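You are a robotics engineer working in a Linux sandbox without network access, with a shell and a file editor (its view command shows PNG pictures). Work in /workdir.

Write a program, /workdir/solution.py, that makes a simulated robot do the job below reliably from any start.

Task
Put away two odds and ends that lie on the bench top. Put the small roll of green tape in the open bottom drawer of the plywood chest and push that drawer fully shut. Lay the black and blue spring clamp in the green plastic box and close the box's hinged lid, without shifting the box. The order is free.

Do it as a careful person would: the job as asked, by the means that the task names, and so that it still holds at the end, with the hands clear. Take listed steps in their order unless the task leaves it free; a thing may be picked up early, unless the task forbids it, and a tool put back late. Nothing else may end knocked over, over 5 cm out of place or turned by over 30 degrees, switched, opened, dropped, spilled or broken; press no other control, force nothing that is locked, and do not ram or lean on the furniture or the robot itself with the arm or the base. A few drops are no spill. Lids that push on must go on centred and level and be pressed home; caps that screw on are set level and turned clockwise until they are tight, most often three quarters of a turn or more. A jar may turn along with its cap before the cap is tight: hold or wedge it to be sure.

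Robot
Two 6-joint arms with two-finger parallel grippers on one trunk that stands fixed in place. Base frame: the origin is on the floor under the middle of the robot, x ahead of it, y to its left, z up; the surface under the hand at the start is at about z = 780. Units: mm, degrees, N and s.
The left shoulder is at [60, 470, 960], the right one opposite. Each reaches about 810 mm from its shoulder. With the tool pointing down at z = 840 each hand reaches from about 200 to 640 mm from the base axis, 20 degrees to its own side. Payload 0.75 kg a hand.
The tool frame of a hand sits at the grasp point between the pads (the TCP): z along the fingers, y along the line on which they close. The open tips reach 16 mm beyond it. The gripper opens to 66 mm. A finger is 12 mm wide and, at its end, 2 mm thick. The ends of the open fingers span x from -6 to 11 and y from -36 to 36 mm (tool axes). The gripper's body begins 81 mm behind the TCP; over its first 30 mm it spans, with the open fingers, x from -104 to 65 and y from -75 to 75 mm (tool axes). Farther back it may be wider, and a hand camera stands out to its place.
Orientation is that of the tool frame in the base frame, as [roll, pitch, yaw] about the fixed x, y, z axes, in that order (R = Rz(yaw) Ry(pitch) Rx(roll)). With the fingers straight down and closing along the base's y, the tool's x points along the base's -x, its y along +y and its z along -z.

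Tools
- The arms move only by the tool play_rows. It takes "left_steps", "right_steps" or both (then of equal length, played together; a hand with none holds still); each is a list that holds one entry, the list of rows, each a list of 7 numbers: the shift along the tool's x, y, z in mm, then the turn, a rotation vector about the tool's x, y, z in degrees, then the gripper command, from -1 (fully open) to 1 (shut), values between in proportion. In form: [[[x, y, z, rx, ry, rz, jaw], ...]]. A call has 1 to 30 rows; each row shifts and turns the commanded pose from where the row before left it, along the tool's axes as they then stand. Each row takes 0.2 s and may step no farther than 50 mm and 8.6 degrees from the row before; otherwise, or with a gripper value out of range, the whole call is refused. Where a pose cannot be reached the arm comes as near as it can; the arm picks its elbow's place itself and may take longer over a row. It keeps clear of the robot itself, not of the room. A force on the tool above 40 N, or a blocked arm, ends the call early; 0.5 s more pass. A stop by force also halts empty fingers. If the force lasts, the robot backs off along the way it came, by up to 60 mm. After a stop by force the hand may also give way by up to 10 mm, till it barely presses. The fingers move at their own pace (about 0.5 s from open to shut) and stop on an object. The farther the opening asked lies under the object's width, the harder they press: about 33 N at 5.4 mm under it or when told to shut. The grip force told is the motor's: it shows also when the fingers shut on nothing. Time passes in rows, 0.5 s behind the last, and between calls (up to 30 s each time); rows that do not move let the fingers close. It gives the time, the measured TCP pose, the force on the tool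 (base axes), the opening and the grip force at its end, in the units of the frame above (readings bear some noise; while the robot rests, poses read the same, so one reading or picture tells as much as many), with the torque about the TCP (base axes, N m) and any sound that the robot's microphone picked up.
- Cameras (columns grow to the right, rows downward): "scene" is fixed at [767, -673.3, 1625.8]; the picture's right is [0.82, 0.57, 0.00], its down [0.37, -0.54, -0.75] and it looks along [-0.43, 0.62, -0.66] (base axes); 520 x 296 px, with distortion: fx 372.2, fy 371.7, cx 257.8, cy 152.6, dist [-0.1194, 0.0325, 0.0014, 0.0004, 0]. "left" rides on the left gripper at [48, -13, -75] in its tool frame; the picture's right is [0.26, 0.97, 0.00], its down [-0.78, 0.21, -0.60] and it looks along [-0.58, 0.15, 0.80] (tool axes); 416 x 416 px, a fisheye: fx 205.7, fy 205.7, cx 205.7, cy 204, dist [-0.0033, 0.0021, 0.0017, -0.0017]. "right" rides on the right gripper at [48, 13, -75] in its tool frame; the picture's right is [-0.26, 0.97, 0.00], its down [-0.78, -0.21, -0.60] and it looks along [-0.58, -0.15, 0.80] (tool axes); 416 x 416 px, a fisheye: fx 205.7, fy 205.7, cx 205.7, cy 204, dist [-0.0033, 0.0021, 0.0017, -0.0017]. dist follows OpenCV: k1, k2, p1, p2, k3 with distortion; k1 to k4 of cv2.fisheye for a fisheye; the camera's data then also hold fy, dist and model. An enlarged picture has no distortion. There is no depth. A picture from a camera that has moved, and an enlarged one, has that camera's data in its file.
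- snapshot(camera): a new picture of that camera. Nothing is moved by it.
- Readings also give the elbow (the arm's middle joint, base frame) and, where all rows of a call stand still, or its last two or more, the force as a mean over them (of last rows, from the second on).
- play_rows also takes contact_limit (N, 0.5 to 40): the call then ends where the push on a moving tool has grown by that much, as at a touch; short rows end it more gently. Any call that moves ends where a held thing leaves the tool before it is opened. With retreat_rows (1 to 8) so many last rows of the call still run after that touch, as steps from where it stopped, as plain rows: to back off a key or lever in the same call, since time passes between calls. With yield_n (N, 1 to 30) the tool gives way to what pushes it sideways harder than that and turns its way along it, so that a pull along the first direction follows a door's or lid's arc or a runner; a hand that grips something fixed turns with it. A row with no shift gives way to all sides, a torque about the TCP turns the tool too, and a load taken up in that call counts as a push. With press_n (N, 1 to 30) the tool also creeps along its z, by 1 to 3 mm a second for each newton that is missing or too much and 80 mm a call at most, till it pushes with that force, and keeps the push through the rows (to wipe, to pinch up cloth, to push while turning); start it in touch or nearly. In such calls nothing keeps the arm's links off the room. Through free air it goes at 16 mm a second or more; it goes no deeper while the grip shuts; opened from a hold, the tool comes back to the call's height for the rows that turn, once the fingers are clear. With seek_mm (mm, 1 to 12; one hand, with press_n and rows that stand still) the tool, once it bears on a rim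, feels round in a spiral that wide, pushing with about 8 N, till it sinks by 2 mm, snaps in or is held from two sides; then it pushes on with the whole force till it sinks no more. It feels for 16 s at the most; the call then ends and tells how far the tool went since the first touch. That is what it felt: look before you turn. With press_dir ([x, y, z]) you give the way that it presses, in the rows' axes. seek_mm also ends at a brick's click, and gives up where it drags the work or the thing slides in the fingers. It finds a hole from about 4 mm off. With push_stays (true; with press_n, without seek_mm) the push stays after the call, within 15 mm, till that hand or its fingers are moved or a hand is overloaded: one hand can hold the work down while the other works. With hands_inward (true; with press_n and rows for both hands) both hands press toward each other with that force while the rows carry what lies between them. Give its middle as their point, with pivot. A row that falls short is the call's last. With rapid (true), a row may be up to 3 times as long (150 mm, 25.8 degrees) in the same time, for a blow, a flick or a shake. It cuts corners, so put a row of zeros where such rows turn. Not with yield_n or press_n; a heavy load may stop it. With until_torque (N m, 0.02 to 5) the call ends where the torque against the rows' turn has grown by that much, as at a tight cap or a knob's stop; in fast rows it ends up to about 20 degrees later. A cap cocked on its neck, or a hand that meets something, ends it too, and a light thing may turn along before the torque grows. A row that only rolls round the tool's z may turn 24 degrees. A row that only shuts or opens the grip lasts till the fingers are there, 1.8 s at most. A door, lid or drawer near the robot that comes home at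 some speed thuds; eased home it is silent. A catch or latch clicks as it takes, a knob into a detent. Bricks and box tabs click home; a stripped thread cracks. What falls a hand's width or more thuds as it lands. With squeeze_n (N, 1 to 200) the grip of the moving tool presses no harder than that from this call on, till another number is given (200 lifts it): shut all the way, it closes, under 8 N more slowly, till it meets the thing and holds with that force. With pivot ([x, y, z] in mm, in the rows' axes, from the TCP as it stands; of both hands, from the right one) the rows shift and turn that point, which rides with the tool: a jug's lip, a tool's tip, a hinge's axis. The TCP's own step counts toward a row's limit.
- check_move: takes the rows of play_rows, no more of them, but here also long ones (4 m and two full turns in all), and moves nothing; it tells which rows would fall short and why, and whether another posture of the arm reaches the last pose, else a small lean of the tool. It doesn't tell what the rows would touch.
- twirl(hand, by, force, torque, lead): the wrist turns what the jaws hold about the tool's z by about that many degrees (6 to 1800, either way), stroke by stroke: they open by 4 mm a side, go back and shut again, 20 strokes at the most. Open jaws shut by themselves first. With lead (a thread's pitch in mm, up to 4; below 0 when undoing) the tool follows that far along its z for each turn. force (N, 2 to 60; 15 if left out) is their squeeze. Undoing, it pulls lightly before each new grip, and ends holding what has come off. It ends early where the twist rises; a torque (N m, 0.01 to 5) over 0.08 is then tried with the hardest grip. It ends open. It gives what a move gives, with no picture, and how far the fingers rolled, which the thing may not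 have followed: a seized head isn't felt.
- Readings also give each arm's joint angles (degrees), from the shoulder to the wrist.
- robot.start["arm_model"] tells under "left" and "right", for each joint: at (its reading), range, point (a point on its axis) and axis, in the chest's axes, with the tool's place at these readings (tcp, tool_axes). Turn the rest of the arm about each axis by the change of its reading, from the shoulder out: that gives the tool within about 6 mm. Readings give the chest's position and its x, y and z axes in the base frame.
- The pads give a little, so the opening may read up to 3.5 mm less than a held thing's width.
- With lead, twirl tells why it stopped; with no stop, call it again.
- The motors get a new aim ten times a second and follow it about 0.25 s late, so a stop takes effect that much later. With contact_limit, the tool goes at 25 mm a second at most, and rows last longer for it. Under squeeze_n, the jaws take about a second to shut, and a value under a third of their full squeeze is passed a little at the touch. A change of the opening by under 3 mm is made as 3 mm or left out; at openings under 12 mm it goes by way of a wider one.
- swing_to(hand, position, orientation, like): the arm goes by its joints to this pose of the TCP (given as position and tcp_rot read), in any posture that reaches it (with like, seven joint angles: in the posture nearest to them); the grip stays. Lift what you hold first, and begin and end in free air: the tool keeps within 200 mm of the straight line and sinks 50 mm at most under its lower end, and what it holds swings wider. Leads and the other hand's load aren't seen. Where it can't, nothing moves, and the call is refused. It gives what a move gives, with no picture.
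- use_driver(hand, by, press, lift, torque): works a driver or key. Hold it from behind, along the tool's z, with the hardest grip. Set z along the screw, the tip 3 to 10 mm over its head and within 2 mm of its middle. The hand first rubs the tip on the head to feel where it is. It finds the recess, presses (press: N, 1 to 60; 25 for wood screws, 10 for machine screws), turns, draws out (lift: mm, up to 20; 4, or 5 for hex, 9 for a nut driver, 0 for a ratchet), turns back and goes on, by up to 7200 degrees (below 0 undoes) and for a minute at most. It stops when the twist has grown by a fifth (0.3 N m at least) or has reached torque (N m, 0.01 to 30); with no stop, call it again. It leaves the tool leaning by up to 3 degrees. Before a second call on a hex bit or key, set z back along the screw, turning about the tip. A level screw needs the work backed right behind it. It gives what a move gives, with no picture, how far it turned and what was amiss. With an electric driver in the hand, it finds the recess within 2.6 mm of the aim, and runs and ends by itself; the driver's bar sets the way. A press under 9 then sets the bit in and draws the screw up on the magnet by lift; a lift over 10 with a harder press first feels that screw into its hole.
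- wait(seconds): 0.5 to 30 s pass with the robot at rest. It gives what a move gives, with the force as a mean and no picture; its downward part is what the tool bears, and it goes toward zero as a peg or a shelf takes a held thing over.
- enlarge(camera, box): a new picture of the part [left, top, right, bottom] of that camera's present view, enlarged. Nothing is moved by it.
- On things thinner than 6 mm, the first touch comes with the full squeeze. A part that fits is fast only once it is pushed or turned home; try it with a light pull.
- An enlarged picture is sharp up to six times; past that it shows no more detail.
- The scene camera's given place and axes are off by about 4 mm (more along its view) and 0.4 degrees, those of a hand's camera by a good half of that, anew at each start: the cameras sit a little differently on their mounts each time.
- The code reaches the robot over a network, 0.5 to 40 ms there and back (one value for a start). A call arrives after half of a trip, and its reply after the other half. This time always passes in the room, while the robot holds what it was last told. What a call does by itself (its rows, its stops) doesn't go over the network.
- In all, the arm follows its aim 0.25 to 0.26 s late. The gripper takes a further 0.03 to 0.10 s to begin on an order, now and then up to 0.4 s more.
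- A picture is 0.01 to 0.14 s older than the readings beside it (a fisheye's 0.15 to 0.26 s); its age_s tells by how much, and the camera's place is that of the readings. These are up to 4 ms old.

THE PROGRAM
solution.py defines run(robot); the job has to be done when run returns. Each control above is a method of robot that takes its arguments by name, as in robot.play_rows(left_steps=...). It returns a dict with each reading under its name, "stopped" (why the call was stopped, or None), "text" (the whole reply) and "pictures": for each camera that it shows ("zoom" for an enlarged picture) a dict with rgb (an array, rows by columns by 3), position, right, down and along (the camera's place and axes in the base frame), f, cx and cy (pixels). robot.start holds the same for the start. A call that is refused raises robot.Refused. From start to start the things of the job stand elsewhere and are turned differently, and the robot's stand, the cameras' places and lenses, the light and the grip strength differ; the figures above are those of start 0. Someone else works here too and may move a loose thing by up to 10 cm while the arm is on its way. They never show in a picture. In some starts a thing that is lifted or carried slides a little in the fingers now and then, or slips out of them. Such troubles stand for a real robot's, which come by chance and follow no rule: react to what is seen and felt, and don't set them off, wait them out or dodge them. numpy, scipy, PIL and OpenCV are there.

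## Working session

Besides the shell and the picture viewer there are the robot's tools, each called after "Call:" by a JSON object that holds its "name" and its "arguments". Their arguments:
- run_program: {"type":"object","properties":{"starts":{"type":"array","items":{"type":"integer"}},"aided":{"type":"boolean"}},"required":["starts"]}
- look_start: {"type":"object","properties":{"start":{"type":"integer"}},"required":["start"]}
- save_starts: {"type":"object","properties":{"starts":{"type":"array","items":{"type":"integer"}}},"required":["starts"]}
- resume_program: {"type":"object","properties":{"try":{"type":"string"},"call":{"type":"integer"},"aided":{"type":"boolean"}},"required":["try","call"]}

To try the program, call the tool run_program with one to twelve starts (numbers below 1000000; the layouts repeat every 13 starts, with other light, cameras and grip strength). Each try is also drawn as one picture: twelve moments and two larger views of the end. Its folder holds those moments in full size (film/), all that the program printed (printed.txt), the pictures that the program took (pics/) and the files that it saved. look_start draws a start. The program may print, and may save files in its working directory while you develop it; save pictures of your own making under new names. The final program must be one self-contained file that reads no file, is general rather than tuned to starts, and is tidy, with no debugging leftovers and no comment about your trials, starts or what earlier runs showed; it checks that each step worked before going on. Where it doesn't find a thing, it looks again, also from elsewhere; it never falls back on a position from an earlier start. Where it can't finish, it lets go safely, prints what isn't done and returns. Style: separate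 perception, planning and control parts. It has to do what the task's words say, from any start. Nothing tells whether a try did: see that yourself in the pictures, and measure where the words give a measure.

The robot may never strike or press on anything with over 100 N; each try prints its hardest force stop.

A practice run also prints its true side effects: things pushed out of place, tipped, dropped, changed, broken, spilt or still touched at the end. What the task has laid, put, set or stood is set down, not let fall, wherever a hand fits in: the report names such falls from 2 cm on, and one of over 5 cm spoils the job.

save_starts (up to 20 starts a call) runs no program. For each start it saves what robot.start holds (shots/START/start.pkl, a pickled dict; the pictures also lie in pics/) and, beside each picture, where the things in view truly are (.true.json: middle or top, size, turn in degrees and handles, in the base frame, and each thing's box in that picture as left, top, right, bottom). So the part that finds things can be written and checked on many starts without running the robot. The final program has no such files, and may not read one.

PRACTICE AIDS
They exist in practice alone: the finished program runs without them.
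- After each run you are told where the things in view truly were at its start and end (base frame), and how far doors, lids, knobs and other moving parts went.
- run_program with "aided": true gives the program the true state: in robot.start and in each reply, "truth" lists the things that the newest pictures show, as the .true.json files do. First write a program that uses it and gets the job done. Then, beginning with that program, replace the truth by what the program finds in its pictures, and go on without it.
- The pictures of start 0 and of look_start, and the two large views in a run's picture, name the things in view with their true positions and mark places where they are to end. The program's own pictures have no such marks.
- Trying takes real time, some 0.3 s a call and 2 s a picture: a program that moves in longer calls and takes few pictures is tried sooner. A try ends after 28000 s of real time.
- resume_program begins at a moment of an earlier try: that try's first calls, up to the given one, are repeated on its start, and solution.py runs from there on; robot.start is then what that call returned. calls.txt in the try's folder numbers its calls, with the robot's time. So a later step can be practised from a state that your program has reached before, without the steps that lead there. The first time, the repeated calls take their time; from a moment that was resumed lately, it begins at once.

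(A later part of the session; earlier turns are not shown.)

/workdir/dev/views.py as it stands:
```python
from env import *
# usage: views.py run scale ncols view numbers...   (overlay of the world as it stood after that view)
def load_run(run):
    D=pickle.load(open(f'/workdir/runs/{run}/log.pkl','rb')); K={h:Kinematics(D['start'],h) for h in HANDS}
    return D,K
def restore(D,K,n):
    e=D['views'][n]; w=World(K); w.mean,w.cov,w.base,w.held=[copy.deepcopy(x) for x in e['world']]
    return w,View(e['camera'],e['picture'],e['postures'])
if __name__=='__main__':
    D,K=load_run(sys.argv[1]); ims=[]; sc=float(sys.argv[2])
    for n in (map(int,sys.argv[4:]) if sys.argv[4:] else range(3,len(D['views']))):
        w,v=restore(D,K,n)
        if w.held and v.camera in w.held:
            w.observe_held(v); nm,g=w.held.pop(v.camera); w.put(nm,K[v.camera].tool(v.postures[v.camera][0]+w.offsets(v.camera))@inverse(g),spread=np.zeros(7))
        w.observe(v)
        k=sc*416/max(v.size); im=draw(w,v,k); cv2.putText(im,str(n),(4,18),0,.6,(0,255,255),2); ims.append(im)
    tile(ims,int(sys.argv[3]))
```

Call:
{"name": "run_program", "arguments": {"starts": [13,14,15,16,17,18,19,20,21,22,23,25]}}

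```text
start 13: the program ran to its end; ended at 162 s after 67 calls; force stops 0; side effects: none; picture: runs/013_start13/film.png
truly, at the start (base frame, mm): spare insulating tape middle [330.0, 228.0, 789.0], turned -68.0 degrees; odds and ends drawer middle [659.0, 100.0, 874.0], slid to 260.0 (shut 0.0, open 285.0); spring clamp middle [354.0, 88.0, 792.0], turned -168.0 degrees; green box top [382.0, -88.0, 784.0], turned -119.0 degrees; plastic box lid middle [479.0, -143.0, 890.0], turned to 105.0 degrees (shut 0.0, open 105.0); lid middle [535.0, -575.0, 990.0], turned -70.0 degrees; water bottle middle [535.0, -575.0, 886.0], turned -70.0 degrees; cut-off axle rod middle [505.0, -400.0, 786.0], turned -87.0 degrees; plastic box middle [382.0, -88.0, 801.0], turned -119.0 degrees
truly, at the end (base frame, mm): odds and ends drawer middle [919.0, 100.0, 874.0], slid to -0.0 (shut 0.0, open 285.0); spring clamp middle [362.0, -85.0, 796.0], turned 61.0 degrees; green box top [382.0, -88.0, 784.0], turned -119.0 degrees; plastic box lid middle [380.0, -87.0, 847.0], turned to -0.0 degrees (shut 0.0, open 105.0); lid middle [535.0, -575.0, 990.0], turned -70.0 degrees; water bottle middle [535.0, -575.0, 886.0], turned -70.0 degrees; cut-off axle rod middle [505.0, -400.0, 786.0], turned -87.0 degrees; drill stand middle [575.0, 400.0, 800.0], turned -90.0 degrees; cut-off bolt middle [549.0, -398.0, 785.0], turned -70.0 degrees
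truly, parts that move: odds and ends drawer slides from 0 (shut) to 285 (open) mm: 260 at the start, -0 to 260 on the way, -0 at the end; plastic box lid turns from 0 (shut) to 105 (open) degrees: 105 at the start, -0 to 105 on the way, -0 at the end; drill drawer slides from 0 (shut) to 285 (open) mm: -0 at the start, -0 to -0 on the way, -0 at the end; hand tool drawer slides from 0 (shut) to 285 (open) mm: 0 at the start, 0 to 0 on the way, 0 at the end; caliper slider slides from 0 (shut) to 140 (open) mm: 0 at the start, 0 to 0 on the way, 0 at the end; left eye shield turns from 0 (shut) to 95 (open) degrees: -0 at the start, -0 to -0 on the way, -0 at the end; left tool rest slides from 0 (shut) to 14 (open) mm: 0 at the start, 0 to 0 on the way, 0 at the end
['the clamp has slid in the fingers']

start 14: the program ran to its end; ended at 184 s after 70 calls; force stops 0; side effects: none; picture: runs/013_start14/film.png
truly, at the start (base frame, mm): spare insulating tape middle [314.0, 324.0, 789.0], turned 63.0 degrees; odds and ends drawer top [652.0, 100.0, 806.0], turned -90.0 degrees; odds and ends drawer middle [659.0, 100.0, 874.0], slid to 260.0 (shut 0.0, open 285.0); spring clamp middle [287.0, 152.0, 792.0], turned 83.0 degrees; green box top [370.0, -125.0, 784.0], turned 68.0 degrees; plastic box lid middle [266.0, -83.0, 890.0], turned to 105.0 degrees (shut 0.0, open 105.0); plastic box middle [370.0, -125.0, 801.0], turned 68.0 degrees
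truly, at the end (base frame, mm): odds and ends drawer middle [919.0, 100.0, 874.0], slid to -0.0 (shut 0.0, open 285.0); spring clamp middle [353.0, -119.0, 796.0], turned 68.0 degrees; green box top [368.0, -126.0, 784.0], turned 68.0 degrees; plastic box lid middle [371.0, -127.0, 847.0], turned to -0.0 degrees (shut 0.0, open 105.0); lid middle [535.0, -575.0, 990.0], turned -70.0 degrees; water bottle middle [535.0, -575.0, 886.0], turned -70.0 degrees; cut-off axle rod middle [505.0, -400.0, 786.0], turned -87.0 degrees; cut-off bolt middle [549.0, -398.0, 785.0], turned -70.0 degrees; drill stand middle [575.0, 400.0, 800.0], turned -90.0 degrees
truly, parts that move: odds and ends drawer slides from 0 (shut) to 285 (open) mm: 260 at the start, -0 to 260 on the way, -0 at the end; plastic box lid turns from 0 (shut) to 105 (open) degrees: 105 at the start, -0 to 105 on the way, -0 at the end; drill drawer slides from 0 (shut) to 285 (open) mm: 0 at the start, 0 to 0 on the way, 0 at the end; caliper slider slides from 0 (shut) to 140 (open) mm: 0 at the start, 0 to 0 on the way, 0 at the end; hand tool drawer slides from 0 (shut) to 285 (open) mm: 0 at the start, 0 to 0 on the way, 0 at the end; left eye shield turns from 0 (shut) to 95 (open) degrees: -0 at the start, -0 to -0 on the way, -0 at the end; left tool rest slides from 0 (shut) to 14 (open) mm: 0 at the start, 0 to 0 on the way, 0 at the end
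['the tape has been moved']

start 15: the program ran to its end; ended at 164 s after 63 calls; force stops 0; side effects: none; picture: runs/013_start15/film.png
truly, at the start (base frame, mm): spare insulating tape middle [372.0, 418.0, 789.0], turned -25.0 degrees; odds and ends drawer middle [709.0, 200.0, 874.0], slid to 260.0 (shut 0.0, open 285.0); spring clamp middle [383.0, 277.0, 792.0], turned -147.0 degrees; green box top [386.0, 74.0, 784.0], turned -149.0 degrees; plastic box lid middle [444.0, -22.0, 890.0], turned to 105.0 degrees (shut 0.0, open 105.0); lid middle [585.0, -475.0, 990.0], turned -70.0 degrees; water bottle middle [585.0, -475.0, 886.0], turned -70.0 degrees; plastic box middle [386.0, 74.0, 801.0], turned -149.0 degrees
truly, at the end (base frame, mm): odds and ends drawer middle [969.0, 200.0, 874.0], slid to -0.0 (shut 0.0, open 285.0); spring clamp middle [377.0, 94.0, 796.0], turned 31.0 degrees; green box top [386.0, 74.0, 784.0], turned -149.0 degrees; plastic box lid middle [385.0, 76.0, 847.0], turned to -0.0 degrees (shut 0.0, open 105.0); water bottle middle [585.0, -475.0, 886.0], turned -70.0 degrees; 5 mm twist drill bit middle [625.0, 530.0, 833.0], turned -145.0 degrees
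truly, parts that move: odds and ends drawer slides from 0 (shut) to 285 (open) mm: 260 at the start, -0 to 260 on the way, -0 at the end; plastic box lid turns from 0 (shut) to 105 (open) degrees: 105 at the start, -0 to 105 on the way, -0 at the end; drill drawer slides from 0 (shut) to 285 (open) mm: 0 at the start, 0 to 0 on the way, 0 at the end; hand tool drawer slides from 0 (shut) to 285 (open) mm: 0 at the start, 0 to 0 on the way, 0 at the end; caliper slider slides from 0 (shut) to 140 (open) mm: 0 at the start, 0 to 0 on the way, 0 at the end; left eye shield turns from 0 (shut) to 95 (open) degrees: -0 at the start, -0 to -0 on the way, -0 at the end

start 16: the program ran to its end; ended at 271 s after 95 calls; force stops 0; side effects: none; picture: runs/013_start16/film.png
truly, at the start (base frame, mm): spare insulating tape middle [340.0, 180.0, 789.0], turned -90.0 degrees; odds and ends drawer middle [659.0, -150.0, 874.0], slid to 260.0 (shut 0.0, open 285.0); spring clamp middle [453.0, 67.0, 792.0], turned -40.0 degrees; green box top [322.0, -224.0, 784.0], turned -118.0 degrees; plastic box lid middle [411.0, -271.0, 896.0], turned to 95.4 degrees (shut 0.0, open 105.0); plastic box middle [322.0, -224.0, 801.0], turned -118.0 degrees; work glove middle [381.0, 466.0, 782.0], its own corners (two of the hem, then the upper outer ends) [[278.0, 529.0, 781.0], [265.0, 413.0, 781.0], [493.0, 435.0, 782.0], [493.0, 508.0, 782.0]], the middle of its top edge [493.0, 453.0, 782.0], 100% lying open; vice jaw middle [235.0, 750.0, 850.0], slid to 0.0 (shut 0.0, open 80.0); spare sanding block middle [590.0, -229.0, 843.0], turned 2.0 degrees
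truly, at the end (base frame, mm): odds and ends drawer middle [919.0, -150.0, 874.0], slid to -0.0 (shut 0.0, open 285.0); spring clamp middle [344.0, -231.0, 796.0], turned -118.0 degrees; green box top [322.0, -224.0, 784.0], turned -118.0 degrees; plastic box lid middle [320.0, -223.0, 847.0], turned to -0.0 degrees (shut 0.0, open 105.0); work glove middle [381.0, 466.0, 782.0], its own corners (two of the hem, then the upper outer ends) [[278.0, 529.0, 781.0], [265.0, 413.0, 781.0], [493.0, 435.0, 782.0], [493.0, 508.0, 782.0]], the middle of its top edge [493.0, 453.0, 782.0], 100% lying open; lid middle [535.0, -825.0, 990.0], turned -70.0 degrees; plastic box middle [322.0, -224.0, 801.0], turned -118.0 degrees; used 6.5 mm twist drill bit middle [572.0, -450.0, 787.0], turned -88.0 degrees; cut-off axle rod middle [505.0, -650.0, 786.0], turned -87.0 degrees
truly, parts that move: odds and ends drawer slides from 0 (shut) to 285 (open) mm: 260 at the start, -0 to 260 on the way, -0 at the end; plastic box lid turns from 0 (shut) to 105 (open) degrees: 95.4 at the start, -0 to 105 on the way, -0 at the end; vice jaw slides from 0 (shut) to 80 (open) mm: 0 at the start, 0 to 0 on the way, 0 at the end; drill drawer slides from 0 (shut) to 285 (open) mm: 0 at the start, 0 to 0 on the way, 0 at the end; caliper slider slides from 0 (shut) to 140 (open) mm: 0 at the start, 0 to 0 on the way, 0 at the end; parts scale tare button slides from 0 (shut) to 2 (open) mm: -0 at the start, -0 to -0 on the way, -0 at the end; hand tool drawer slides from 0 (shut) to 285 (open) mm: 0 at the start, 0 to 0 on the way, 0 at the end; left eye shield turns from 0 (shut) to 95 (open) degrees: -0 at the start, -0 to -0 on the way, -0 at the end
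['the tape has been moved', 'the tape has slid in the fingers']

start 17: the program ran to its end; ended at 162 s after 64 calls; force stops 0; side effects: none; picture: runs/013_start17/film.png
truly, at the start (base frame, mm): spare insulating tape middle [299.0, 347.0, 789.0], turned -110.0 degrees; odds and ends drawer top [652.0, 150.0, 806.0], turned -90.0 degrees; odds and ends drawer middle [659.0, 150.0, 874.0], slid to 260.0 (shut 0.0, open 285.0); spring clamp middle [398.0, 206.0, 792.0], turned 76.0 degrees; green box top [373.0, -91.0, 784.0], turned 153.0 degrees; plastic box lid middle [323.0, -191.0, 890.0], turned to 105.0 degrees (shut 0.0, open 105.0); lid middle [535.0, -525.0, 990.0], turned -70.0 degrees; water bottle middle [535.0, -525.0, 886.0], turned -70.0 degrees; cut-off axle rod middle [505.0, -350.0, 786.0], turned -87.0 degrees
truly, at the end (base frame, mm): odds and ends drawer middle [919.0, 150.0, 874.0], slid to -0.0 (shut 0.0, open 285.0); spring clamp middle [373.0, -119.0, 796.0], turned 153.0 degrees; green box top [372.0, -93.0, 784.0], turned 153.0 degrees; plastic box lid middle [373.0, -91.0, 847.0], turned to -0.0 degrees (shut 0.0, open 105.0); lid middle [535.0, -525.0, 990.0], turned -70.0 degrees; water bottle middle [535.0, -525.0, 886.0], turned -70.0 degrees; cut-off axle rod middle [505.0, -350.0, 786.0], turned -87.0 degrees; drill stand middle [575.0, 450.0, 800.0], turned -90.0 degrees
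truly, parts that move: odds and ends drawer slides from 0 (shut) to 285 (open) mm: 260 at the start, -0 to 260 on the way, -0 at the end; plastic box lid turns from 0 (shut) to 105 (open) degrees: 105 at the start, -0 to 105 on the way, -0 at the end; drill drawer slides from 0 (shut) to 285 (open) mm: -0 at the start, -0 to -0 on the way, -0 at the end; caliper slider slides from 0 (shut) to 140 (open) mm: 0 at the start, 0 to 0 on the way, 0 at the end; hand tool drawer slides from 0 (shut) to 285 (open) mm: 0 at the start, 0 to 0 on the way, 0 at the end; left eye shield turns from 0 (shut) to 95 (open) degrees: -0 at the start, -0 to -0 on the way, -0 at the end

start 18: the program ran to its end; ended at 192 s after 77 calls; force stops 0; side effects: none; picture: runs/013_start18/film.png
truly, at the start (base frame, mm): spare insulating tape middle [379.0, 235.0, 789.0], turned -111.0 degrees; odds and ends drawer middle [659.0, 200.0, 874.0], slid to 260.0 (shut 0.0, open 285.0); spring clamp middle [365.0, 84.0, 792.0], turned 78.0 degrees; green box top [313.0, -182.0, 784.0], turned -119.0 degrees; plastic box lid middle [411.0, -236.0, 890.0], turned to 105.0 degrees (shut 0.0, open 105.0); lid middle [535.0, -475.0, 990.0], turned -70.0 degrees; water bottle middle [535.0, -475.0, 886.0], turned -70.0 degrees
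truly, at the end (base frame, mm): spare insulating tape middle [898.0, 239.0, 815.0], turned -45.0 degrees; odds and ends drawer middle [919.0, 200.0, 874.0], slid to -0.0 (shut 0.0, open 285.0); spring clamp middle [334.0, -192.0, 796.0], turned -119.0 degrees; green box top [314.0, -181.0, 784.0], turned -119.0 degrees; plastic box lid middle [311.0, -180.0, 847.0], turned to -0.0 degrees (shut 0.0, open 105.0); lid middle [535.0, -475.0, 990.0], turned -70.0 degrees; water bottle middle [535.0, -475.0, 886.0], turned -70.0 degrees; 5 mm twist drill bit middle [575.0, 530.0, 833.0], turned -145.0 degrees; drill stand middle [575.0, 500.0, 800.0], turned -90.0 degrees
truly, parts that move: odds and ends drawer slides from 0 (shut) to 285 (open) mm: 260 at the start, -0 to 260.5 on the way, -0 at the end; plastic box lid turns from 0 (shut) to 105 (open) degrees: 105 at the start, -0 to 105 on the way, -0 at the end; drill drawer slides from 0 (shut) to 285 (open) mm: 0 at the start, 0 to 0 on the way, 0 at the end; hand tool drawer slides from 0 (shut) to 285 (open) mm: 0 at the start, 0 to 0 on the way, 0 at the end; left eye shield turns from 0 (shut) to 95 (open) degrees: -0 at the start, -0 to -0 on the way, -0 at the end; caliper slider slides from 0 (shut) to 140 (open) mm: 0 at the start, 0 to 0 on the way, 0 at the end; left tool rest slides from 0 (shut) to 14 (open) mm: 0 at the start, 0 to 0 on the way, 0 at the end
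["the chest isn't where it was", "the chest isn't where it was", "the chest isn't where it was", 'the clamp has slid in the fingers']

start 19: the program ran to its end; ended at 197 s after 65 calls; force stops 0; side effects: none; picture: runs/013_start19/film.png
truly, at the start (base frame, mm): spare insulating tape middle [390.0, 301.0, 789.0], turned 155.0 degrees; odds and ends drawer middle [659.0, 100.0, 874.0], slid to 260.0 (shut 0.0, open 285.0); spring clamp middle [336.0, 145.0, 792.0], turned 26.0 degrees; green box top [374.0, -87.0, 784.0], turned -153.0 degrees; plastic box lid middle [424.0, -187.0, 890.0], turned to 105.0 degrees (shut 0.0, open 105.0); lid middle [535.0, -575.0, 990.0], turned -70.0 degrees; water bottle middle [535.0, -575.0, 886.0], turned -70.0 degrees; cut-off axle rod middle [505.0, -400.0, 786.0], turned -87.0 degrees; plastic box middle [374.0, -87.0, 801.0], turned -153.0 degrees
truly, at the end (base frame, mm): odds and ends drawer middle [919.0, 100.0, 874.0], slid to -0.0 (shut 0.0, open 285.0); spring clamp middle [384.0, -104.0, 796.0], turned -155.0 degrees; green box top [374.0, -88.0, 784.0], turned -153.0 degrees; plastic box lid middle [373.0, -85.0, 847.0], turned to -0.0 degrees (shut 0.0, open 105.0); lid middle [535.0, -575.0, 990.0], turned -70.0 degrees; water bottle middle [535.0, -575.0, 886.0], turned -70.0 degrees; cut-off axle rod middle [505.0, -400.0, 786.0], turned -87.0 degrees; cut-off bolt middle [549.0, -398.0, 785.0], turned -70.0 degrees; drill stand middle [575.0, 400.0, 800.0], turned -90.0 degrees
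truly, parts that move: odds and ends drawer slides from 0 (shut) to 285 (open) mm: 260 at the start, -0 to 260 on the way, -0 at the end; plastic box lid turns from 0 (shut) to 105 (open) degrees: 105 at the start, -0 to 105 on the way, -0 at the end; drill drawer slides from 0 (shut) to 285 (open) mm: -0 at the start, -0 to -0 on the way, -0 at the end; hand tool drawer slides from 0 (shut) to 285 (open) mm: 0 at the start, 0 to 0 on the way, 0 at the end; caliper slider slides from 0 (shut) to 140 (open) mm: 0 at the start, 0 to 0 on the way, 0 at the end; left eye shield turns from 0 (shut) to 95 (open) degrees: -0 at the start, -0 to -0 on the way, -0 at the end; left tool rest slides from 0 (shut) to 14 (open) mm: 0 at the start, 0 to 0 on the way, 0 at the end
['the tape has been moved']

start 20: the program ran to its end; ended at 187 s after 67 calls; force stops 0; side effects: none; picture: runs/013_start20/film.png
truly, at the start (base frame, mm): spare insulating tape middle [297.0, 166.0, 789.0], turned 138.0 degrees; odds and ends drawer middle [659.0, 150.0, 874.0], slid to 260.0 (shut 0.0, open 285.0); spring clamp middle [373.0, 42.0, 792.0], turned -27.0 degrees; green box top [295.0, -172.0, 784.0], turned -77.0 degrees; plastic box lid middle [404.0, -147.0, 890.0], turned to 105.0 degrees (shut 0.0, open 105.0); lid middle [535.0, -525.0, 990.0], turned -70.0 degrees; water bottle middle [535.0, -525.0, 886.0], turned -70.0 degrees; cut-off axle rod middle [505.0, -350.0, 786.0], turned -87.0 degrees
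truly, at the end (base frame, mm): spare insulating tape middle [902.0, 172.0, 815.0], turned -99.0 degrees; odds and ends drawer middle [919.0, 150.0, 874.0], slid to -0.0 (shut 0.0, open 285.0); spring clamp middle [277.0, -183.0, 796.0], turned 103.0 degrees; green box top [295.0, -172.0, 784.0], turned -77.0 degrees; plastic box lid middle [292.0, -173.0, 847.0], turned to -0.0 degrees (shut 0.0, open 105.0); lid middle [535.0, -525.0, 990.0], turned -70.0 degrees; water bottle middle [535.0, -525.0, 886.0], turned -70.0 degrees; 5 mm twist drill bit middle [575.0, 480.0, 833.0], turned -145.0 degrees; cut-off axle rod middle [505.0, -350.0, 786.0], turned -87.0 degrees; drill stand middle [575.0, 450.0, 800.0], turned -90.0 degrees
truly, parts that move: odds and ends drawer slides from 0 (shut) to 285 (open) mm: 260 at the start, -0 to 260 on the way, -0 at the end; plastic box lid turns from 0 (shut) to 105 (open) degrees: 105 at the start, -0 to 105 on the way, -0 at the end; drill drawer slides from 0 (shut) to 285 (open) mm: 0 at the start, 0 to 0 on the way, 0 at the end; hand tool drawer slides from 0 (shut) to 285 (open) mm: 0 at the start, 0 to 0 on the way, 0 at the end; caliper slider slides from 0 (shut) to 140 (open) mm: 0 at the start, 0 to 0 on the way, 0 at the end; left eye shield turns from 0 (shut) to 95 (open) degrees: -0 at the start, -0 to -0 on the way, -0 at the end; left tool rest slides from 0 (shut) to 14 (open) mm: 0 at the start, 0 to 0 on the way, 0 at the end

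start 21: the program ran to its end; ended at 168 s after 64 calls; force stops 0; side effects: none; picture: runs/013_start21/film.png
truly, at the start (base frame, mm): spare insulating tape middle [322.0, 95.0, 789.0], turned -87.0 degrees; odds and ends drawer middle [659.0, 100.0, 874.0], slid to 260.0 (shut 0.0, open 285.0); spring clamp middle [278.0, -84.0, 793.0], turned -67.0 degrees; green box top [360.0, -373.0, 784.0], turned -49.0 degrees; plastic box lid middle [444.0, -299.0, 890.0], turned to 105.0 degrees (shut 0.0, open 105.0); plastic box middle [360.0, -373.0, 801.0], turned -49.0 degrees
truly, at the end (base frame, mm): spare insulating tape middle [905.0, 111.0, 815.0], turned -76.0 degrees; odds and ends drawer middle [919.0, 100.0, 874.0], slid to -0.0 (shut 0.0, open 285.0); spring clamp middle [349.0, -387.0, 796.0], turned 132.0 degrees; plastic box lid middle [360.0, -374.0, 847.0], turned to -0.0 degrees (shut 0.0, open 105.0); lid middle [535.0, -575.0, 990.0], turned -70.0 degrees; water bottle middle [535.0, -575.0, 886.0], turned -70.0 degrees; plastic box middle [362.0, -373.0, 801.0], turned -49.0 degrees; cut-off axle rod middle [505.0, -400.0, 786.0], turned -87.0 degrees; 5 mm twist drill bit middle [575.0, 430.0, 833.0], turned -145.0 degrees; 4 mm twist drill bit middle [575.0, 460.0, 827.0], turned 90.0 degrees; cut-off bolt middle [549.0, -398.0, 785.0], turned -70.0 degrees
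truly, parts that move: odds and ends drawer slides from 0 (shut) to 285 (open) mm: 260 at the start, -0 to 260 on the way, -0 at the end; plastic box lid turns from 0 (shut) to 105 (open) degrees: 105 at the start, -0 to 105 on the way, -0 at the end; left eye shield turns from 0 (shut) to 95 (open) degrees: -0 at the start, -0 to -0 on the way, -0 at the end; drill drawer slides from 0 (shut) to 285 (open) mm: 0 at the start, 0 to 0 on the way, 0 at the end; left tool rest slides from 0 (shut) to 14 (open) mm: 0 at the start, 0 to 0 on the way, 0 at the end; hand tool drawer slides from 0 (shut) to 285 (open) mm: 0 at the start, 0 to 0 on the way, 0 at the end; caliper slider slides from 0 (shut) to 140 (open) mm: 0 at the start, 0 to 0 on the way, 0 at the end
['the clamp has been moved', 'the clamp has been moved']

start 22: the program ran to its end; ended at 173 s after 67 calls; force stops 0; side effects: none; picture: runs/013_start22/film.png
truly, at the start (base frame, mm): spare insulating tape middle [450.0, 294.0, 789.0], turned 97.0 degrees; odds and ends drawer top [652.0, 100.0, 806.0], turned -90.0 degrees; odds and ends drawer middle [659.0, 100.0, 874.0], slid to 260.0 (shut 0.0, open 285.0); spring clamp middle [342.0, 304.0, 792.0], turned 90.0 degrees; green box top [375.0, -5.0, 784.0], turned 134.0 degrees; plastic box lid middle [294.0, -82.0, 890.0], turned to 105.0 degrees (shut 0.0, open 105.0); lid middle [535.0, -575.0, 990.0], turned -70.0 degrees; water bottle middle [535.0, -575.0, 886.0], turned -70.0 degrees; cut-off axle rod middle [505.0, -400.0, 786.0], turned -87.0 degrees
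truly, at the end (base frame, mm): odds and ends drawer middle [919.0, 100.0, 874.0], slid to -0.0 (shut 0.0, open 285.0); green box top [373.0, -3.0, 784.0], turned 134.0 degrees; plastic box lid middle [375.0, -1.0, 847.0], turned to -0.0 degrees (shut 0.0, open 105.0); lid middle [535.0, -575.0, 990.0], turned -70.0 degrees; water bottle middle [535.0, -575.0, 886.0], turned -70.0 degrees; 5 mm twist drill bit middle [575.0, 430.0, 833.0], turned -145.0 degrees; cut-off axle rod middle [505.0, -400.0, 786.0], turned -87.0 degrees; drill stand middle [575.0, 400.0, 800.0], turned -90.0 degrees; cut-off bolt middle [549.0, -398.0, 785.0], turned -70.0 degrees
truly, parts that move: odds and ends drawer slides from 0 (shut) to 285 (open) mm: 260 at the start, -0 to 260 on the way, -0 at the end; plastic box lid turns from 0 (shut) to 105 (open) degrees: 105 at the start, -0 to 105 on the way, -0 at the end; drill drawer slides from 0 (shut) to 285 (open) mm: 0 at the start, 0 to 0 on the way, 0 at the end; caliper slider slides from 0 (shut) to 140 (open) mm: 0 at the start, 0 to 0 on the way, 0 at the end; hand tool drawer slides from 0 (shut) to 285 (open) mm: 0 at the start, 0 to 0 on the way, 0 at the end; parts scale tare button slides from 0 (shut) to 2 (open) mm: -0 at the start, -0 to -0 on the way, -0 at the end

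start 23: the program ran to its end; ended at 175 s after 70 calls; force stops 0; side effects: none; picture: runs/013_start23/film.png
truly, at the start (base frame, mm): spare insulating tape middle [288.0, 370.0, 789.0], turned 167.0 degrees; odds and ends drawer middle [659.0, 150.0, 874.0], slid to 260.0 (shut 0.0, open 285.0); spring clamp middle [427.0, 259.0, 792.0], turned -69.0 degrees; green box top [410.0, -7.0, 784.0], turned 97.0 degrees; plastic box lid middle [299.0, -20.0, 890.0], turned to 105.0 degrees (shut 0.0, open 105.0); lid middle [535.0, -525.0, 990.0], turned -70.0 degrees; water bottle middle [535.0, -525.0, 886.0], turned -70.0 degrees; cut-off axle rod middle [505.0, -350.0, 786.0], turned -87.0 degrees
truly, at the end (base frame, mm): odds and ends drawer middle [919.0, 150.0, 874.0], slid to -0.0 (shut 0.0, open 285.0); spring clamp middle [385.0, -10.0, 796.0], turned 97.0 degrees; plastic box lid middle [410.0, -4.0, 847.0], turned to -0.0 degrees (shut 0.0, open 105.0); lid middle [535.0, -525.0, 990.0], turned -70.0 degrees; water bottle middle [535.0, -525.0, 886.0], turned -70.0 degrees; 5 mm twist drill bit middle [575.0, 480.0, 833.0], turned -145.0 degrees; 4 mm twist drill bit middle [575.0, 510.0, 827.0], turned 90.0 degrees; drill stand middle [575.0, 450.0, 800.0], turned -90.0 degrees; cut-off axle rod middle [505.0, -350.0, 786.0], turned -87.0 degrees
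truly, parts that move: odds and ends drawer slides from 0 (shut) to 285 (open) mm: 260 at the start, -0 to 260 on the way, -0 at the end; plastic box lid turns from 0 (shut) to 105 (open) degrees: 105 at the start, -0 to 105 on the way, -0 at the end; drill drawer slides from 0 (shut) to 285 (open) mm: 0 at the start, 0 to 0 on the way, 0 at the end; caliper slider slides from 0 (shut) to 140 (open) mm: 0 at the start, 0 to 0 on the way, 0 at the end; hand tool drawer slides from 0 (shut) to 285 (open) mm: 0 at the start, 0 to 0 on the way, 0 at the end
['the tape has been moved']

start 25: the program ran to its end; ended at 265 s after 105 calls; force stops 1, the hardest at 40 N; side effects: none; picture: runs/013_start25/film.png
truly, at the start (base frame, mm): spare insulating tape middle [482.0, 270.0, 789.0], turned -60.0 degrees; odds and ends drawer middle [709.0, 200.0, 874.0], slid to 260.0 (shut 0.0, open 285.0); spring clamp middle [482.0, 112.0, 792.0], turned -72.0 degrees; green box top [367.0, -178.0, 784.0], turned 77.0 degrees; plastic box lid middle [258.0, -152.0, 890.0], turned to 105.0 degrees (shut 0.0, open 105.0); lid middle [585.0, -475.0, 990.0], turned -70.0 degrees; water bottle middle [585.0, -475.0, 886.0], turned -70.0 degrees
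truly, at the end (base frame, mm): odds and ends drawer middle [969.0, 200.0, 874.0], slid to -0.0 (shut 0.0, open 285.0); spring clamp middle [345.0, -177.0, 796.0], turned 76.0 degrees; green box top [367.0, -178.0, 784.0], turned 77.0 degrees; plastic box lid middle [370.0, -179.0, 847.0], turned to -0.0 degrees (shut 0.0, open 105.0); lid middle [585.0, -475.0, 990.0], turned -70.0 degrees; water bottle middle [585.0, -475.0, 886.0], turned -70.0 degrees
truly, parts that move: odds and ends drawer slides from 0 (shut) to 285 (open) mm: 260 at the start, -0 to 260 on the way, -0 at the end; plastic box lid turns from 0 (shut) to 105 (open) degrees: 105 at the start, -0 to 105 on the way, -0 at the end; drill drawer slides from 0 (shut) to 285 (open) mm: 0 at the start, 0 to 0 on the way, 0 at the end; hand tool drawer slides from 0 (shut) to 285 (open) mm: 0 at the start, 0 to 0 on the way, 0 at the end; caliper slider slides from 0 (shut) to 140 (open) mm: 0 at the start, 0 to 0 on the way, 0 at the end; left eye shield turns from 0 (shut) to 95 (open) degrees: -0 at the start, -0 to -0 on the way, -0 at the end
['the clamp has been moved', "the clamp isn't in the hand"]
```

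```bash
cd /workdir; grep -v "  [lr] to\|press at" runs/013_start18/log.txt | cut -c1-190 | head -60
```

```text
[0 0s] SURVEY
[0 0s]  obs v0 scene {} 
[0 0s]  find v0+0 chest True  ch(750,205,780,-0d,j259.9)
[0 0s]  find v0+0 box True  ch(751,204,780,-0d,j259.8) bo(313,-180,780,-119d,j105.1)
[0 0s]  find v0+0 tape True  ch(751,204,780,-0d,j259.9) bo(313,-180,780,-120d,j105.1) ta(377,238,780)
[0 0s]  find v0+0 clamp True  ch(751,204,780,-0d,j260.0) bo(313,-180,780,-119d,j105.2) ta(376,239,780) cl(385,93,780,78d)
[0 0s]  obs v1 left {'ch': 0.88, 'bo': 0.7, 'ta': 0.92, 'cl': 0.91}  ch(751,203,780,0d,j260.1) bo(312,-183,780,-119d,j105.2) ta(375,238,780) cl(385,91,780,77d)
[0 0s]  obs v2 right {'ch': 1.0, 'bo': 0.8, 'cl': 0.9}  ch(752,203,780,-0d,j260.2) bo(312,-182,780,-119d,j105.4) ta(376,239,780) cl(387,91,780,77d)
[0 0s]  plan viewpoint left margin 44 merit 26 at [ 587.  252. 1070.] tilt 28  
[0 0s]  plan viewpoint right margin 41 merit 18 at [ 478.   76. 1094.] tilt 64  
[2 6s]  obs v3 left {'ch': 0.74, 'ta': 0.98, 'cl': 1.0}  ch(747,204,781,0d,j261.1) bo(310,-184,781,-119d,j105.3) ta(373,236,781) cl(381,89,781,78d)
[2 6s]  plan transfer left margin 24 merit 17 at [625. 219. 835.] tilt 20 ('InDrawer', 0, (True,)) 
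[2 6s] TAKE
[2 6s]  route vias 1 lack 0
[4 16s]  obs v4 left {'ch': 0.0, 'ta': 0.96, 'cl': 0.52}  ch(747,205,781,0d,j261.1) bo(310,-182,781,-119d,j105.3) ta(373,238,781) cl(383,92,781,78d)
[6 18s]  obs v5 left {'ch': 0.0, 'ta': 0.97, 'cl': 0.52}  ch(747,205,781,0d,j261.1) bo(310,-182,781,-119d,j105.3) ta(372,238,781) cl(383,91,781,78d)
[8 21s]   opening 0.0 -> 13.0
[9 23s] SET_DOWN left
[10 23s]  held v6 True [3.3 0.8 1.3] [-1.6  0.   0. ]
[10 23s]  plan transfer left margin 25 merit 20 at [626. 219. 835.] tilt 20 ('InDrawer', 0, ()) 
[10 23s]  route vias 1 lack 0
[13 32s]  held v7 True [-0.1  0.1  0.5] [-0.7  1.2  0. ]
[13 32s]  obs v7 left {'ch': 0.47}  ch(747,205,781,0d,j261.1) bo(310,-182,781,-119d,j105.3) cl(383,91,781,78d)
[13 32s]  find v7+0 chest False  ch(747,205,781,0d,j261.1) bo(310,-182,781,-119d,j105.3) cl(383,91,781,78d)
[13 32s] SETBACK the chest isn't where it was
[13 32s] RECOVER chest
[13 32s] WITHDRAW left
[13 32s] WITHDRAW right
[13 32s] LOCATE chest
[13 32s]  plan viewpoint left margin 51 merit 26 at [ 466.  280. 1169.] tilt 28  
[15 37s]  obs v8 left {'ch': 0.93, 'bo': 0.53, 'cl': 0.95}  ch(747,208,782,0d,j261.0) bo(305,-181,782,-119d,j105.6) cl(380,94,782,78d)
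[15 37s] SET_DOWN left
[16 37s]  held v9 True [-0.  -0.5 -1.5] [0.5 0.4 0. ]
[16 37s]  plan transfer left margin 26 merit 20 at [627. 222. 837.] tilt 20 ('InDrawer', 0, ()) 
[18 43s]  held v10 True [-0.1  0.1  0.1] [-0.6 -0.2 -0. ]
[18 43s]  obs v10 left {'ch': 0.49}  ch(747,208,782,0d,j261.0) bo(305,-181,782,-119d,j105.6) cl(380,94,782,78d)
[18 43s]  find v10+0 chest False  ch(747,208,782,0d,j261.0) bo(305,-181,782,-119d,j105.6) cl(380,94,782,78d)
[18 43s] SETBACK the chest isn't where it was
[18 43s] RECOVER chest
[18 43s] WITHDRAW left
[18 43s] WITHDRAW right
[18 43s] LOCATE chest
[18 43s]  plan viewpoint left margin 51 merit 26 at [ 456.  273. 1176.] tilt 25  
[20 48s]  obs v11 left {'ch': 0.81, 'bo': 0.8, 'cl': 0.99}  ch(747,208,782,0d,j260.8) bo(305,-182,782,-119d,j105.6) cl(379,94,782,78d)
[20 48s] SET_DOWN left
[21 48s]  held v12 True [-0.2 -0.2 -0.3] [-0.3  0.3 -0. ]
[21 48s]  plan transfer left margin 26 merit 20 at [628. 221. 838.] tilt 20 ('InDrawer', 0, ()) 
[23 54s]  held v13 True [0.4 0.4 0.5] [ 0.3 -0.5 -0. ]
[23 54s]  obs v13 left {'ch': 0.48}  ch(747,208,782,0d,j260.8) bo(305,-182,782,-119d,j105.6) cl(379,94,782,78d)
[23 54s]  find v13+0 chest False  ch(747,208,782,0d,j260.8) bo(305,-182,782,-119d,j105.6) cl(379,94,782,78d)
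[23 54s] SETBACK the chest isn't where it was
[23 54s] RECOVER chest
[23 54s] WITHDRAW left
[23 54s] WITHDRAW right
[23 54s] LOCATE chest
[23 54s]  plan viewpoint left margin 47 merit 26 at [ 464.  279. 1167.] tilt 27  
[25 60s]  obs v14 left {'ch': 0.86, 'bo': 0.53, 'cl': 0.97}  ch(747,208,781,0d,j261.1) bo(302,-181,781,-119d,j105.6) cl(380,94,781,78d)
[25 60s] SET_DOWN left
[26 60s]  held v15 True [-0.8 -0.4 -2.3] [-0.1  2.1  0. ]
[26 60s]  plan transfer left margin 25 merit 20 at [628. 224. 840.] tilt 20 ('InDrawer', 0, ()) 
```

```bash
cd /workdir; awk '/SHUT_DRAWER/{p=1} p' runs/013_start25/log.txt | grep -v "press at" | cut -c1-190 | head -110
```

```text
[23 57s] SHUT_DRAWER
[23 57s]  plan drawer_push left margin 28 merit 20 at [783. 312. 959.] tilt 86  
[23 57s]  route vias 1 lack 0
[24 64s]   l to [494. 309. 960.] miss [-0.5 -0.7 -2.8] F [ 2. -2.  7.] w0.0 d299 
[26 71s]   l to [771. 312. 959.] miss [-0.3  0.6 -3.9] F [-22.   6.   4.] w0.0 d542 T
[27 75s]   !! stopped in row 16 (left hand): the force on the tool passed its limit at 40 N (the readings are from after the []
[27 75s]   feel 9 True at [784.4 311.1 962.4] F [ 1.6 -0.3 -1.4]
[28 78s]   l to [739. 311. 962.] miss [-1.2 -0.4 11. ] F [23. -7. -8.] w0.0 d514 
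[29 78s]  obs v9 scene {'ch': 0.5, 'bo': 0.68, 'cl': 1.0}  ch(800,207,778,0d,j0.3) bo(360,-174,778,77d,j104.6) cl(457,101,778,-72d)
[29 78s]  plan transfer left margin -10 merit -84 at [ 349. -183.  823.] tilt 40 ('InBox', 0, (True,)) 
[29 78s]  plan viewpoint left margin 53 merit 24 at [ 243.   45. 1038.] tilt 27  
[29 78s]  plan viewpoint right margin 47 merit 25 at [ 253.  -20. 1038.] tilt 2  
[30 89s]   l to [ 243.   45. 1038.] miss [1.2 1.5 0.8] F [  3. -11.  -1.] w66.0 d504 
[31 89s]  obs v10 left {'ch': 1.0, 'bo': 0.88, 'cl': 0.67}  ch(801,205,778,1d,j-0.0) bo(363,-177,778,77d,j104.8) cl(460,100,778,-72d)
[31 89s]  plan transfer left margin 2 merit -39 at [ 377. -129.  809.] tilt 38 ('InBox', 0, (False,)) 
[31 89s]  plan transfer right margin 14 merit 11 at [ 356. -203.  808.] tilt 4 ('InBox', 0, (False,)) 
[31 89s]  plan transfer left margin -10 merit -85 at [ 352. -182.  823.] tilt 41 ('InBox', 0, (True,)) 
[31 89s]  plan transfer left margin 19 merit 15 at [370.  61. 801.] tilt 15 ('OnBench', 0, (True,)) 
[31 89s] TAKE
[33 108s]   l to [466.  83. 855.] miss [-2.7  0.7 -7.5] F [-12.   9.   1.] w66.0 d526 
[34 108s]  obs v11 left {'bo': 0.81, 'cl': 0.98}  ch(801,204,777,1d,j-0.1) bo(363,-179,777,77d,j104.9) cl(460,99,777,-72d)
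[35 110s]   l to [466.  82. 826.] miss [-1.  -0.6 -0.6] F [ 3. -3.  6.] w66.0 d521 
[36 110s]  obs v12 left {'cl': 0.9}  ch(801,204,777,1d,j-0.1) bo(363,-179,777,77d,j104.9) cl(460,99,777,-72d)
[37 112s]   l to [466.  82. 799.] miss [ 1.   0.4 -0.1] F [ 4. -2.  7.] w66.0 d520 
[38 114s]   opening 0.0 -> 53.5
[39 116s]   l to [466.  82. 854.] miss [ 2.  -1.4  9.4] F [  0.  -1. -10.] w53.5 d527 
[39 116s] SET_DOWN left
[40 116s]  held v13 True [-0.1 -0.8  3.1] [ 0.3 -2.3  0.2]
[40 116s]  plan transfer left margin 19 merit 16 at [370.  62. 797.] tilt 12 ('OnBench', 0, ()) 
[42 125s]   l to [374.  87. 878.] miss [-0.9  0.8 -1.1] F [  1.  -2. -10.] w53.5 d536 
[43 125s]  held v14 True [ 0.4 -0.1 -0.4] [-0.1  0.  -0.3]
[44 128s]   l to [372.  70. 812.] miss [ 0.4 -0.2 -4.8] F [-11.  17.   3.] w53.1 d539 
[45 130s]   l to [372.  70. 812.] miss [-0.4  1.  -1. ] F [-12.  19.   1.] w53.1 d542 
[46 132s]   l to [370.  62. 797.] miss [-1.9 -0.8 -3.7] F [-12.  19.   6.] w53.5 d545 
[47 132s]   opening 64.0 -> 64.4
[48 136s]   l to [374.  87. 878.] miss [1.7 1.5 7.5] F [ 3. -4. -8.] w64.4 d537 
[49 136s]  obs v15 left {'bo': 0.59, 'cl': 0.96}  ch(801,204,777,1d,j-0.1) bo(364,-180,777,77d,j104.9) cl(370,44,777,87d)
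[49 136s]  plan transfer left margin 2 merit -41 at [ 380. -133.  808.] tilt 38 ('InBox', 0, (True,)) 
[49 136s]  plan transfer right margin 11 merit 7 at [ 358. -203.  811.] tilt 18 ('InBox', 0, (True,)) 
[49 136s] TAKE
[50 146s]   l to [ 327.  470. 1157.] miss [ 0.1  1.5 -3. ] F [13. -1.  9.] w64.4 d464 
[51 152s]   r to [371.  62. 855.] miss [ 2.1 -2.5 -4.5] F [-14. -24.   1.] w66.0 d574 
[52 152s]  obs v16 right {'bo': 0.39, 'cl': 0.95}  ch(802,207,777,1d,j-0.0) bo(366,-179,777,77d,j104.9) cl(372,45,777,87d)
[53 155s]   r to [373.  63. 826.] miss [-0.9 -0.8 -2.9] F [2. 3. 6.] w66.0 d573 
[54 156s]   r to [373.  63. 826.] miss [-1.  -1.4 -1.8] F [12. 21.  0.] w66.0 d573 
[55 157s]   r to [373.  63. 826.] miss [0.5 1.7 4. ] F [14. 22. -2.] w66.0 d571 
[56 157s]  obs v17 right {'bo': 0.43, 'cl': 0.0}  ch(802,207,777,1d,j-0.0) bo(366,-179,777,77d,j104.9) cl(372,45,777,87d)
[56 157s]  find v17+0 clamp True  ch(802,207,777,1d,j-0.0) bo(366,-179,777,77d,j104.8) cl(466,43,789,37d,t9)
[56 157s] SETBACK the clamp has been moved
[56 157s] RECOVER clamp
[56 157s] WITHDRAW left
[56 157s] WITHDRAW right
[57 162s]   r to [356.  60. 880.] miss [1.  0.8 3.4] F [ 0.  2. -8.] w66.0 d556 
[57 162s] LOCATE clamp
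[57 162s]  plan viewpoint left margin 47 merit 26 at [417.  30. 990.] tilt 20  
[57 162s]  plan viewpoint right margin 46 merit 29 at [455.  -8. 980.] tilt 29  
[58 164s]   r to [455.  -8. 980.] miss [-0.1 -0.1  2.4] F [-3. -1. -9.] w66.0 d558 
[59 164s]  obs v18 right {'ch': 1.0, 'bo': 0.91, 'cl': 0.95}  ch(802,207,777,1d,j-0.4) bo(367,-179,777,77d,j104.9) cl(467,42,791,38d,t10)
[59 164s]  plan viewpoint left margin 85 merit 26 at [420. 103. 970.] tilt 29  
[59 164s]  plan viewpoint right margin 41 merit 24 at [376.  26. 978.] tilt 33  
[60 169s]   r to [376.  26. 978.] miss [ 0.4 -0.9 -2.8] F [ -4. -14.  -2.] w66.0 d561 
[61 169s]  obs v19 right {'ch': 0.84, 'bo': 0.91, 'cl': 0.56}  ch(802,207,777,1d,j-0.4) bo(368,-179,777,77d,j104.9) cl(467,42,790,38d,t9)
[61 169s]  plan transfer left margin -11 merit -86 at [ 371. -138.  809.] tilt 27 ('InBox', 0, (True,)) 
[61 169s]  plan transfer right margin 11 merit -1 at [ 372. -154.  810.] tilt 22 ('InBox', 0, (True,)) 
[61 169s] TAKE
[62 177s]   r to [475.  42. 871.] miss [-1.4  1.  -2.1] F [-14. -16.   2.] w66.0 d570 
[63 177s]  obs v20 right {'ch': 0.99, 'cl': 0.58}  ch(802,207,777,1d,j-0.3) bo(369,-178,777,77d,j104.9) cl(469,43,789,38d,t9)
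[64 179s]   r to [479.  48. 842.] miss [0.2 1.3 1.1] F [-15. -20.   2.] w66.0 d572 
[65 179s]  obs v21 right {'ch': 0.99, 'cl': 0.61}  ch(802,207,777,1d,j-0.2) bo(369,-178,777,77d,j104.9) cl(469,44,789,39d,t9)
[66 181s]   r to [482.  52. 816.] miss [-0.8  0.5 -0.2] F [-17. -23.   4.] w66.0 d576 
[67 182s]   opening 0.0 -> 11.6
[67 182s] SETBACK the clamp isn't in the hand
[67 182s] RECOVER clamp
[67 182s] WITHDRAW left
[68 183s]   opening 64.0 -> 64.0
[68 183s] WITHDRAW right
[69 187s]   r to [487.  36. 881.] miss [ 0.3 -2.2  1.9] F [14. 18. -5.] w64.0 d556 
[69 187s] LOCATE clamp
[69 187s]  plan viewpoint left margin 63 merit 27 at [464.  74. 977.] tilt 27  
[69 187s]  plan viewpoint right margin 50 merit 27 at [439.  -9. 970.] tilt 30  
[70 190s]   r to [439.  -9. 970.] miss [ 0.4  0.6 -0.3] F [ 2.  2. -8.] w64.0 d556 
[71 190s]  obs v22 right {'ch': 0.96, 'bo': 0.86, 'cl': 0.78}  ch(802,208,777,1d,j-0.2) bo(370,-176,777,77d,j104.9) cl(456,56,777,43d)
[71 190s]  plan transfer left margin 2 merit -46 at [ 386. -129.  810.] tilt 38 ('InBox', 0, (True,)) 
[71 190s]  plan transfer right margin 10 merit -12 at [ 376. -152.  811.] tilt 25 ('InBox', 0, (True,)) 
[71 190s] TAKE
[72 198s]   r to [468.  66. 859.] miss [ 1.6  1.2 -2.1] F [-17. -23.   1.] w64.0 d574 
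[73 198s]  obs v23 right {'ch': 1.0, 'cl': 0.72}  ch(802,207,777,1d,j-0.1) bo(370,-176,777,77d,j104.9) cl(457,57,777,43d)
[74 200s]   r to [469.  66. 830.] miss [-1.  -2.7 -1.8] F [-0. -2.  5.] w64.0 d576 
[75 201s]   r to [469.  66. 830.] miss [-1.   1.1  3.9] F [21. 27. -4.] w64.0 d574 
[76 203s]   r to [469.  66. 830.] miss [0.  2.  1.7] F [ 3.  2. -8.] w64.0 d573 
[77 203s]  obs v24 right {'ch': 1.0, 'cl': 0.6}  ch(802,207,777,1d,j-0.0) bo(370,-176,777,77d,j104.9) cl(457,57,777,43d)
[78 205s]   r to [469.  66. 804.] miss [-1.3 -1.5 -5.7] F [4. 5. 5.] w64.0 d573 
[79 207s]   r to [469.  66. 804.] miss [0.8 1.4 1.2] F [0. 0. 5.] w64.0 d571 
[80 208s]   opening 0.0 -> 54.8
[81 210s]   r to [469.  66. 859.] miss [1.  1.5 9.4] F [ -1.  -3. -10.] w54.8 d577 
[81 210s] SET_DOWN right
[82 210s]  held v25 True [ 0.7 -0.8  1. ] [ 0.2 -1.9  0. ]
[82 210s]  plan transfer right margin 9 merit 1 at [ 376. -153.  808.] tilt 23 ('InBox', 0, ()) 
[82 210s]  route vias 1 lack 0
[83 216s]   r to [ 384. -161.  903.] miss [-1.8 -2.6 -2. ] F [15. 11. -4.] w54.5 d450 
[84 216s]  held v26 True [-1.7 -0.2 -1. ] [-0.2 -1.9 -0.1]
[84 216s]  obs v26 right {'ch': 0.92, 'bo': 0.5}  ch(802,208,777,1d,j-0.3) bo(371,-176,777,77d,j104.9)
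[85 221s]   r to [ 377. -152.  824.] miss [ 0.2  1.6 -1.8] F [3. 2. 6.] w54.5 d401 
[86 223s]   r to [ 377. -153.  808.] miss [-0.5 -1.1 -1. ] F [3. 0. 7.] w54.5 d395 
[87 224s]   opening 64.0 -> 64.4
[88 229s]   r to [ 385. -161.  903.] miss [1.3 1.7 3.4] F [ -3.  -0. -10.] w64.4 d447 
[89 229s]  obs v27 right {'ch': 0.97, 'bo': 0.82, 'cl': 0.77}  ch(802,208,778,1d,j-0.6) bo(371,-176,778,77d,j104.9) cl(373,-169,782,77d)
[89 229s] SHUT_LID
[89 229s] TIP_LID
[89 229s]  plan lid_push left margin 29 merit 15 at [ 411. -129.  884.] tilt 43  
```

```bash
cd /workdir/dev; export OMP_NUM_THREADS=1; python views.py 013_start25 1.0 4 16 17 18 19 20 21 22 24; cp t.png t25.png; python views.py 013_start18 1.2 3 3 7 8; cp t.png t18.png
```

```text
(no output)
```

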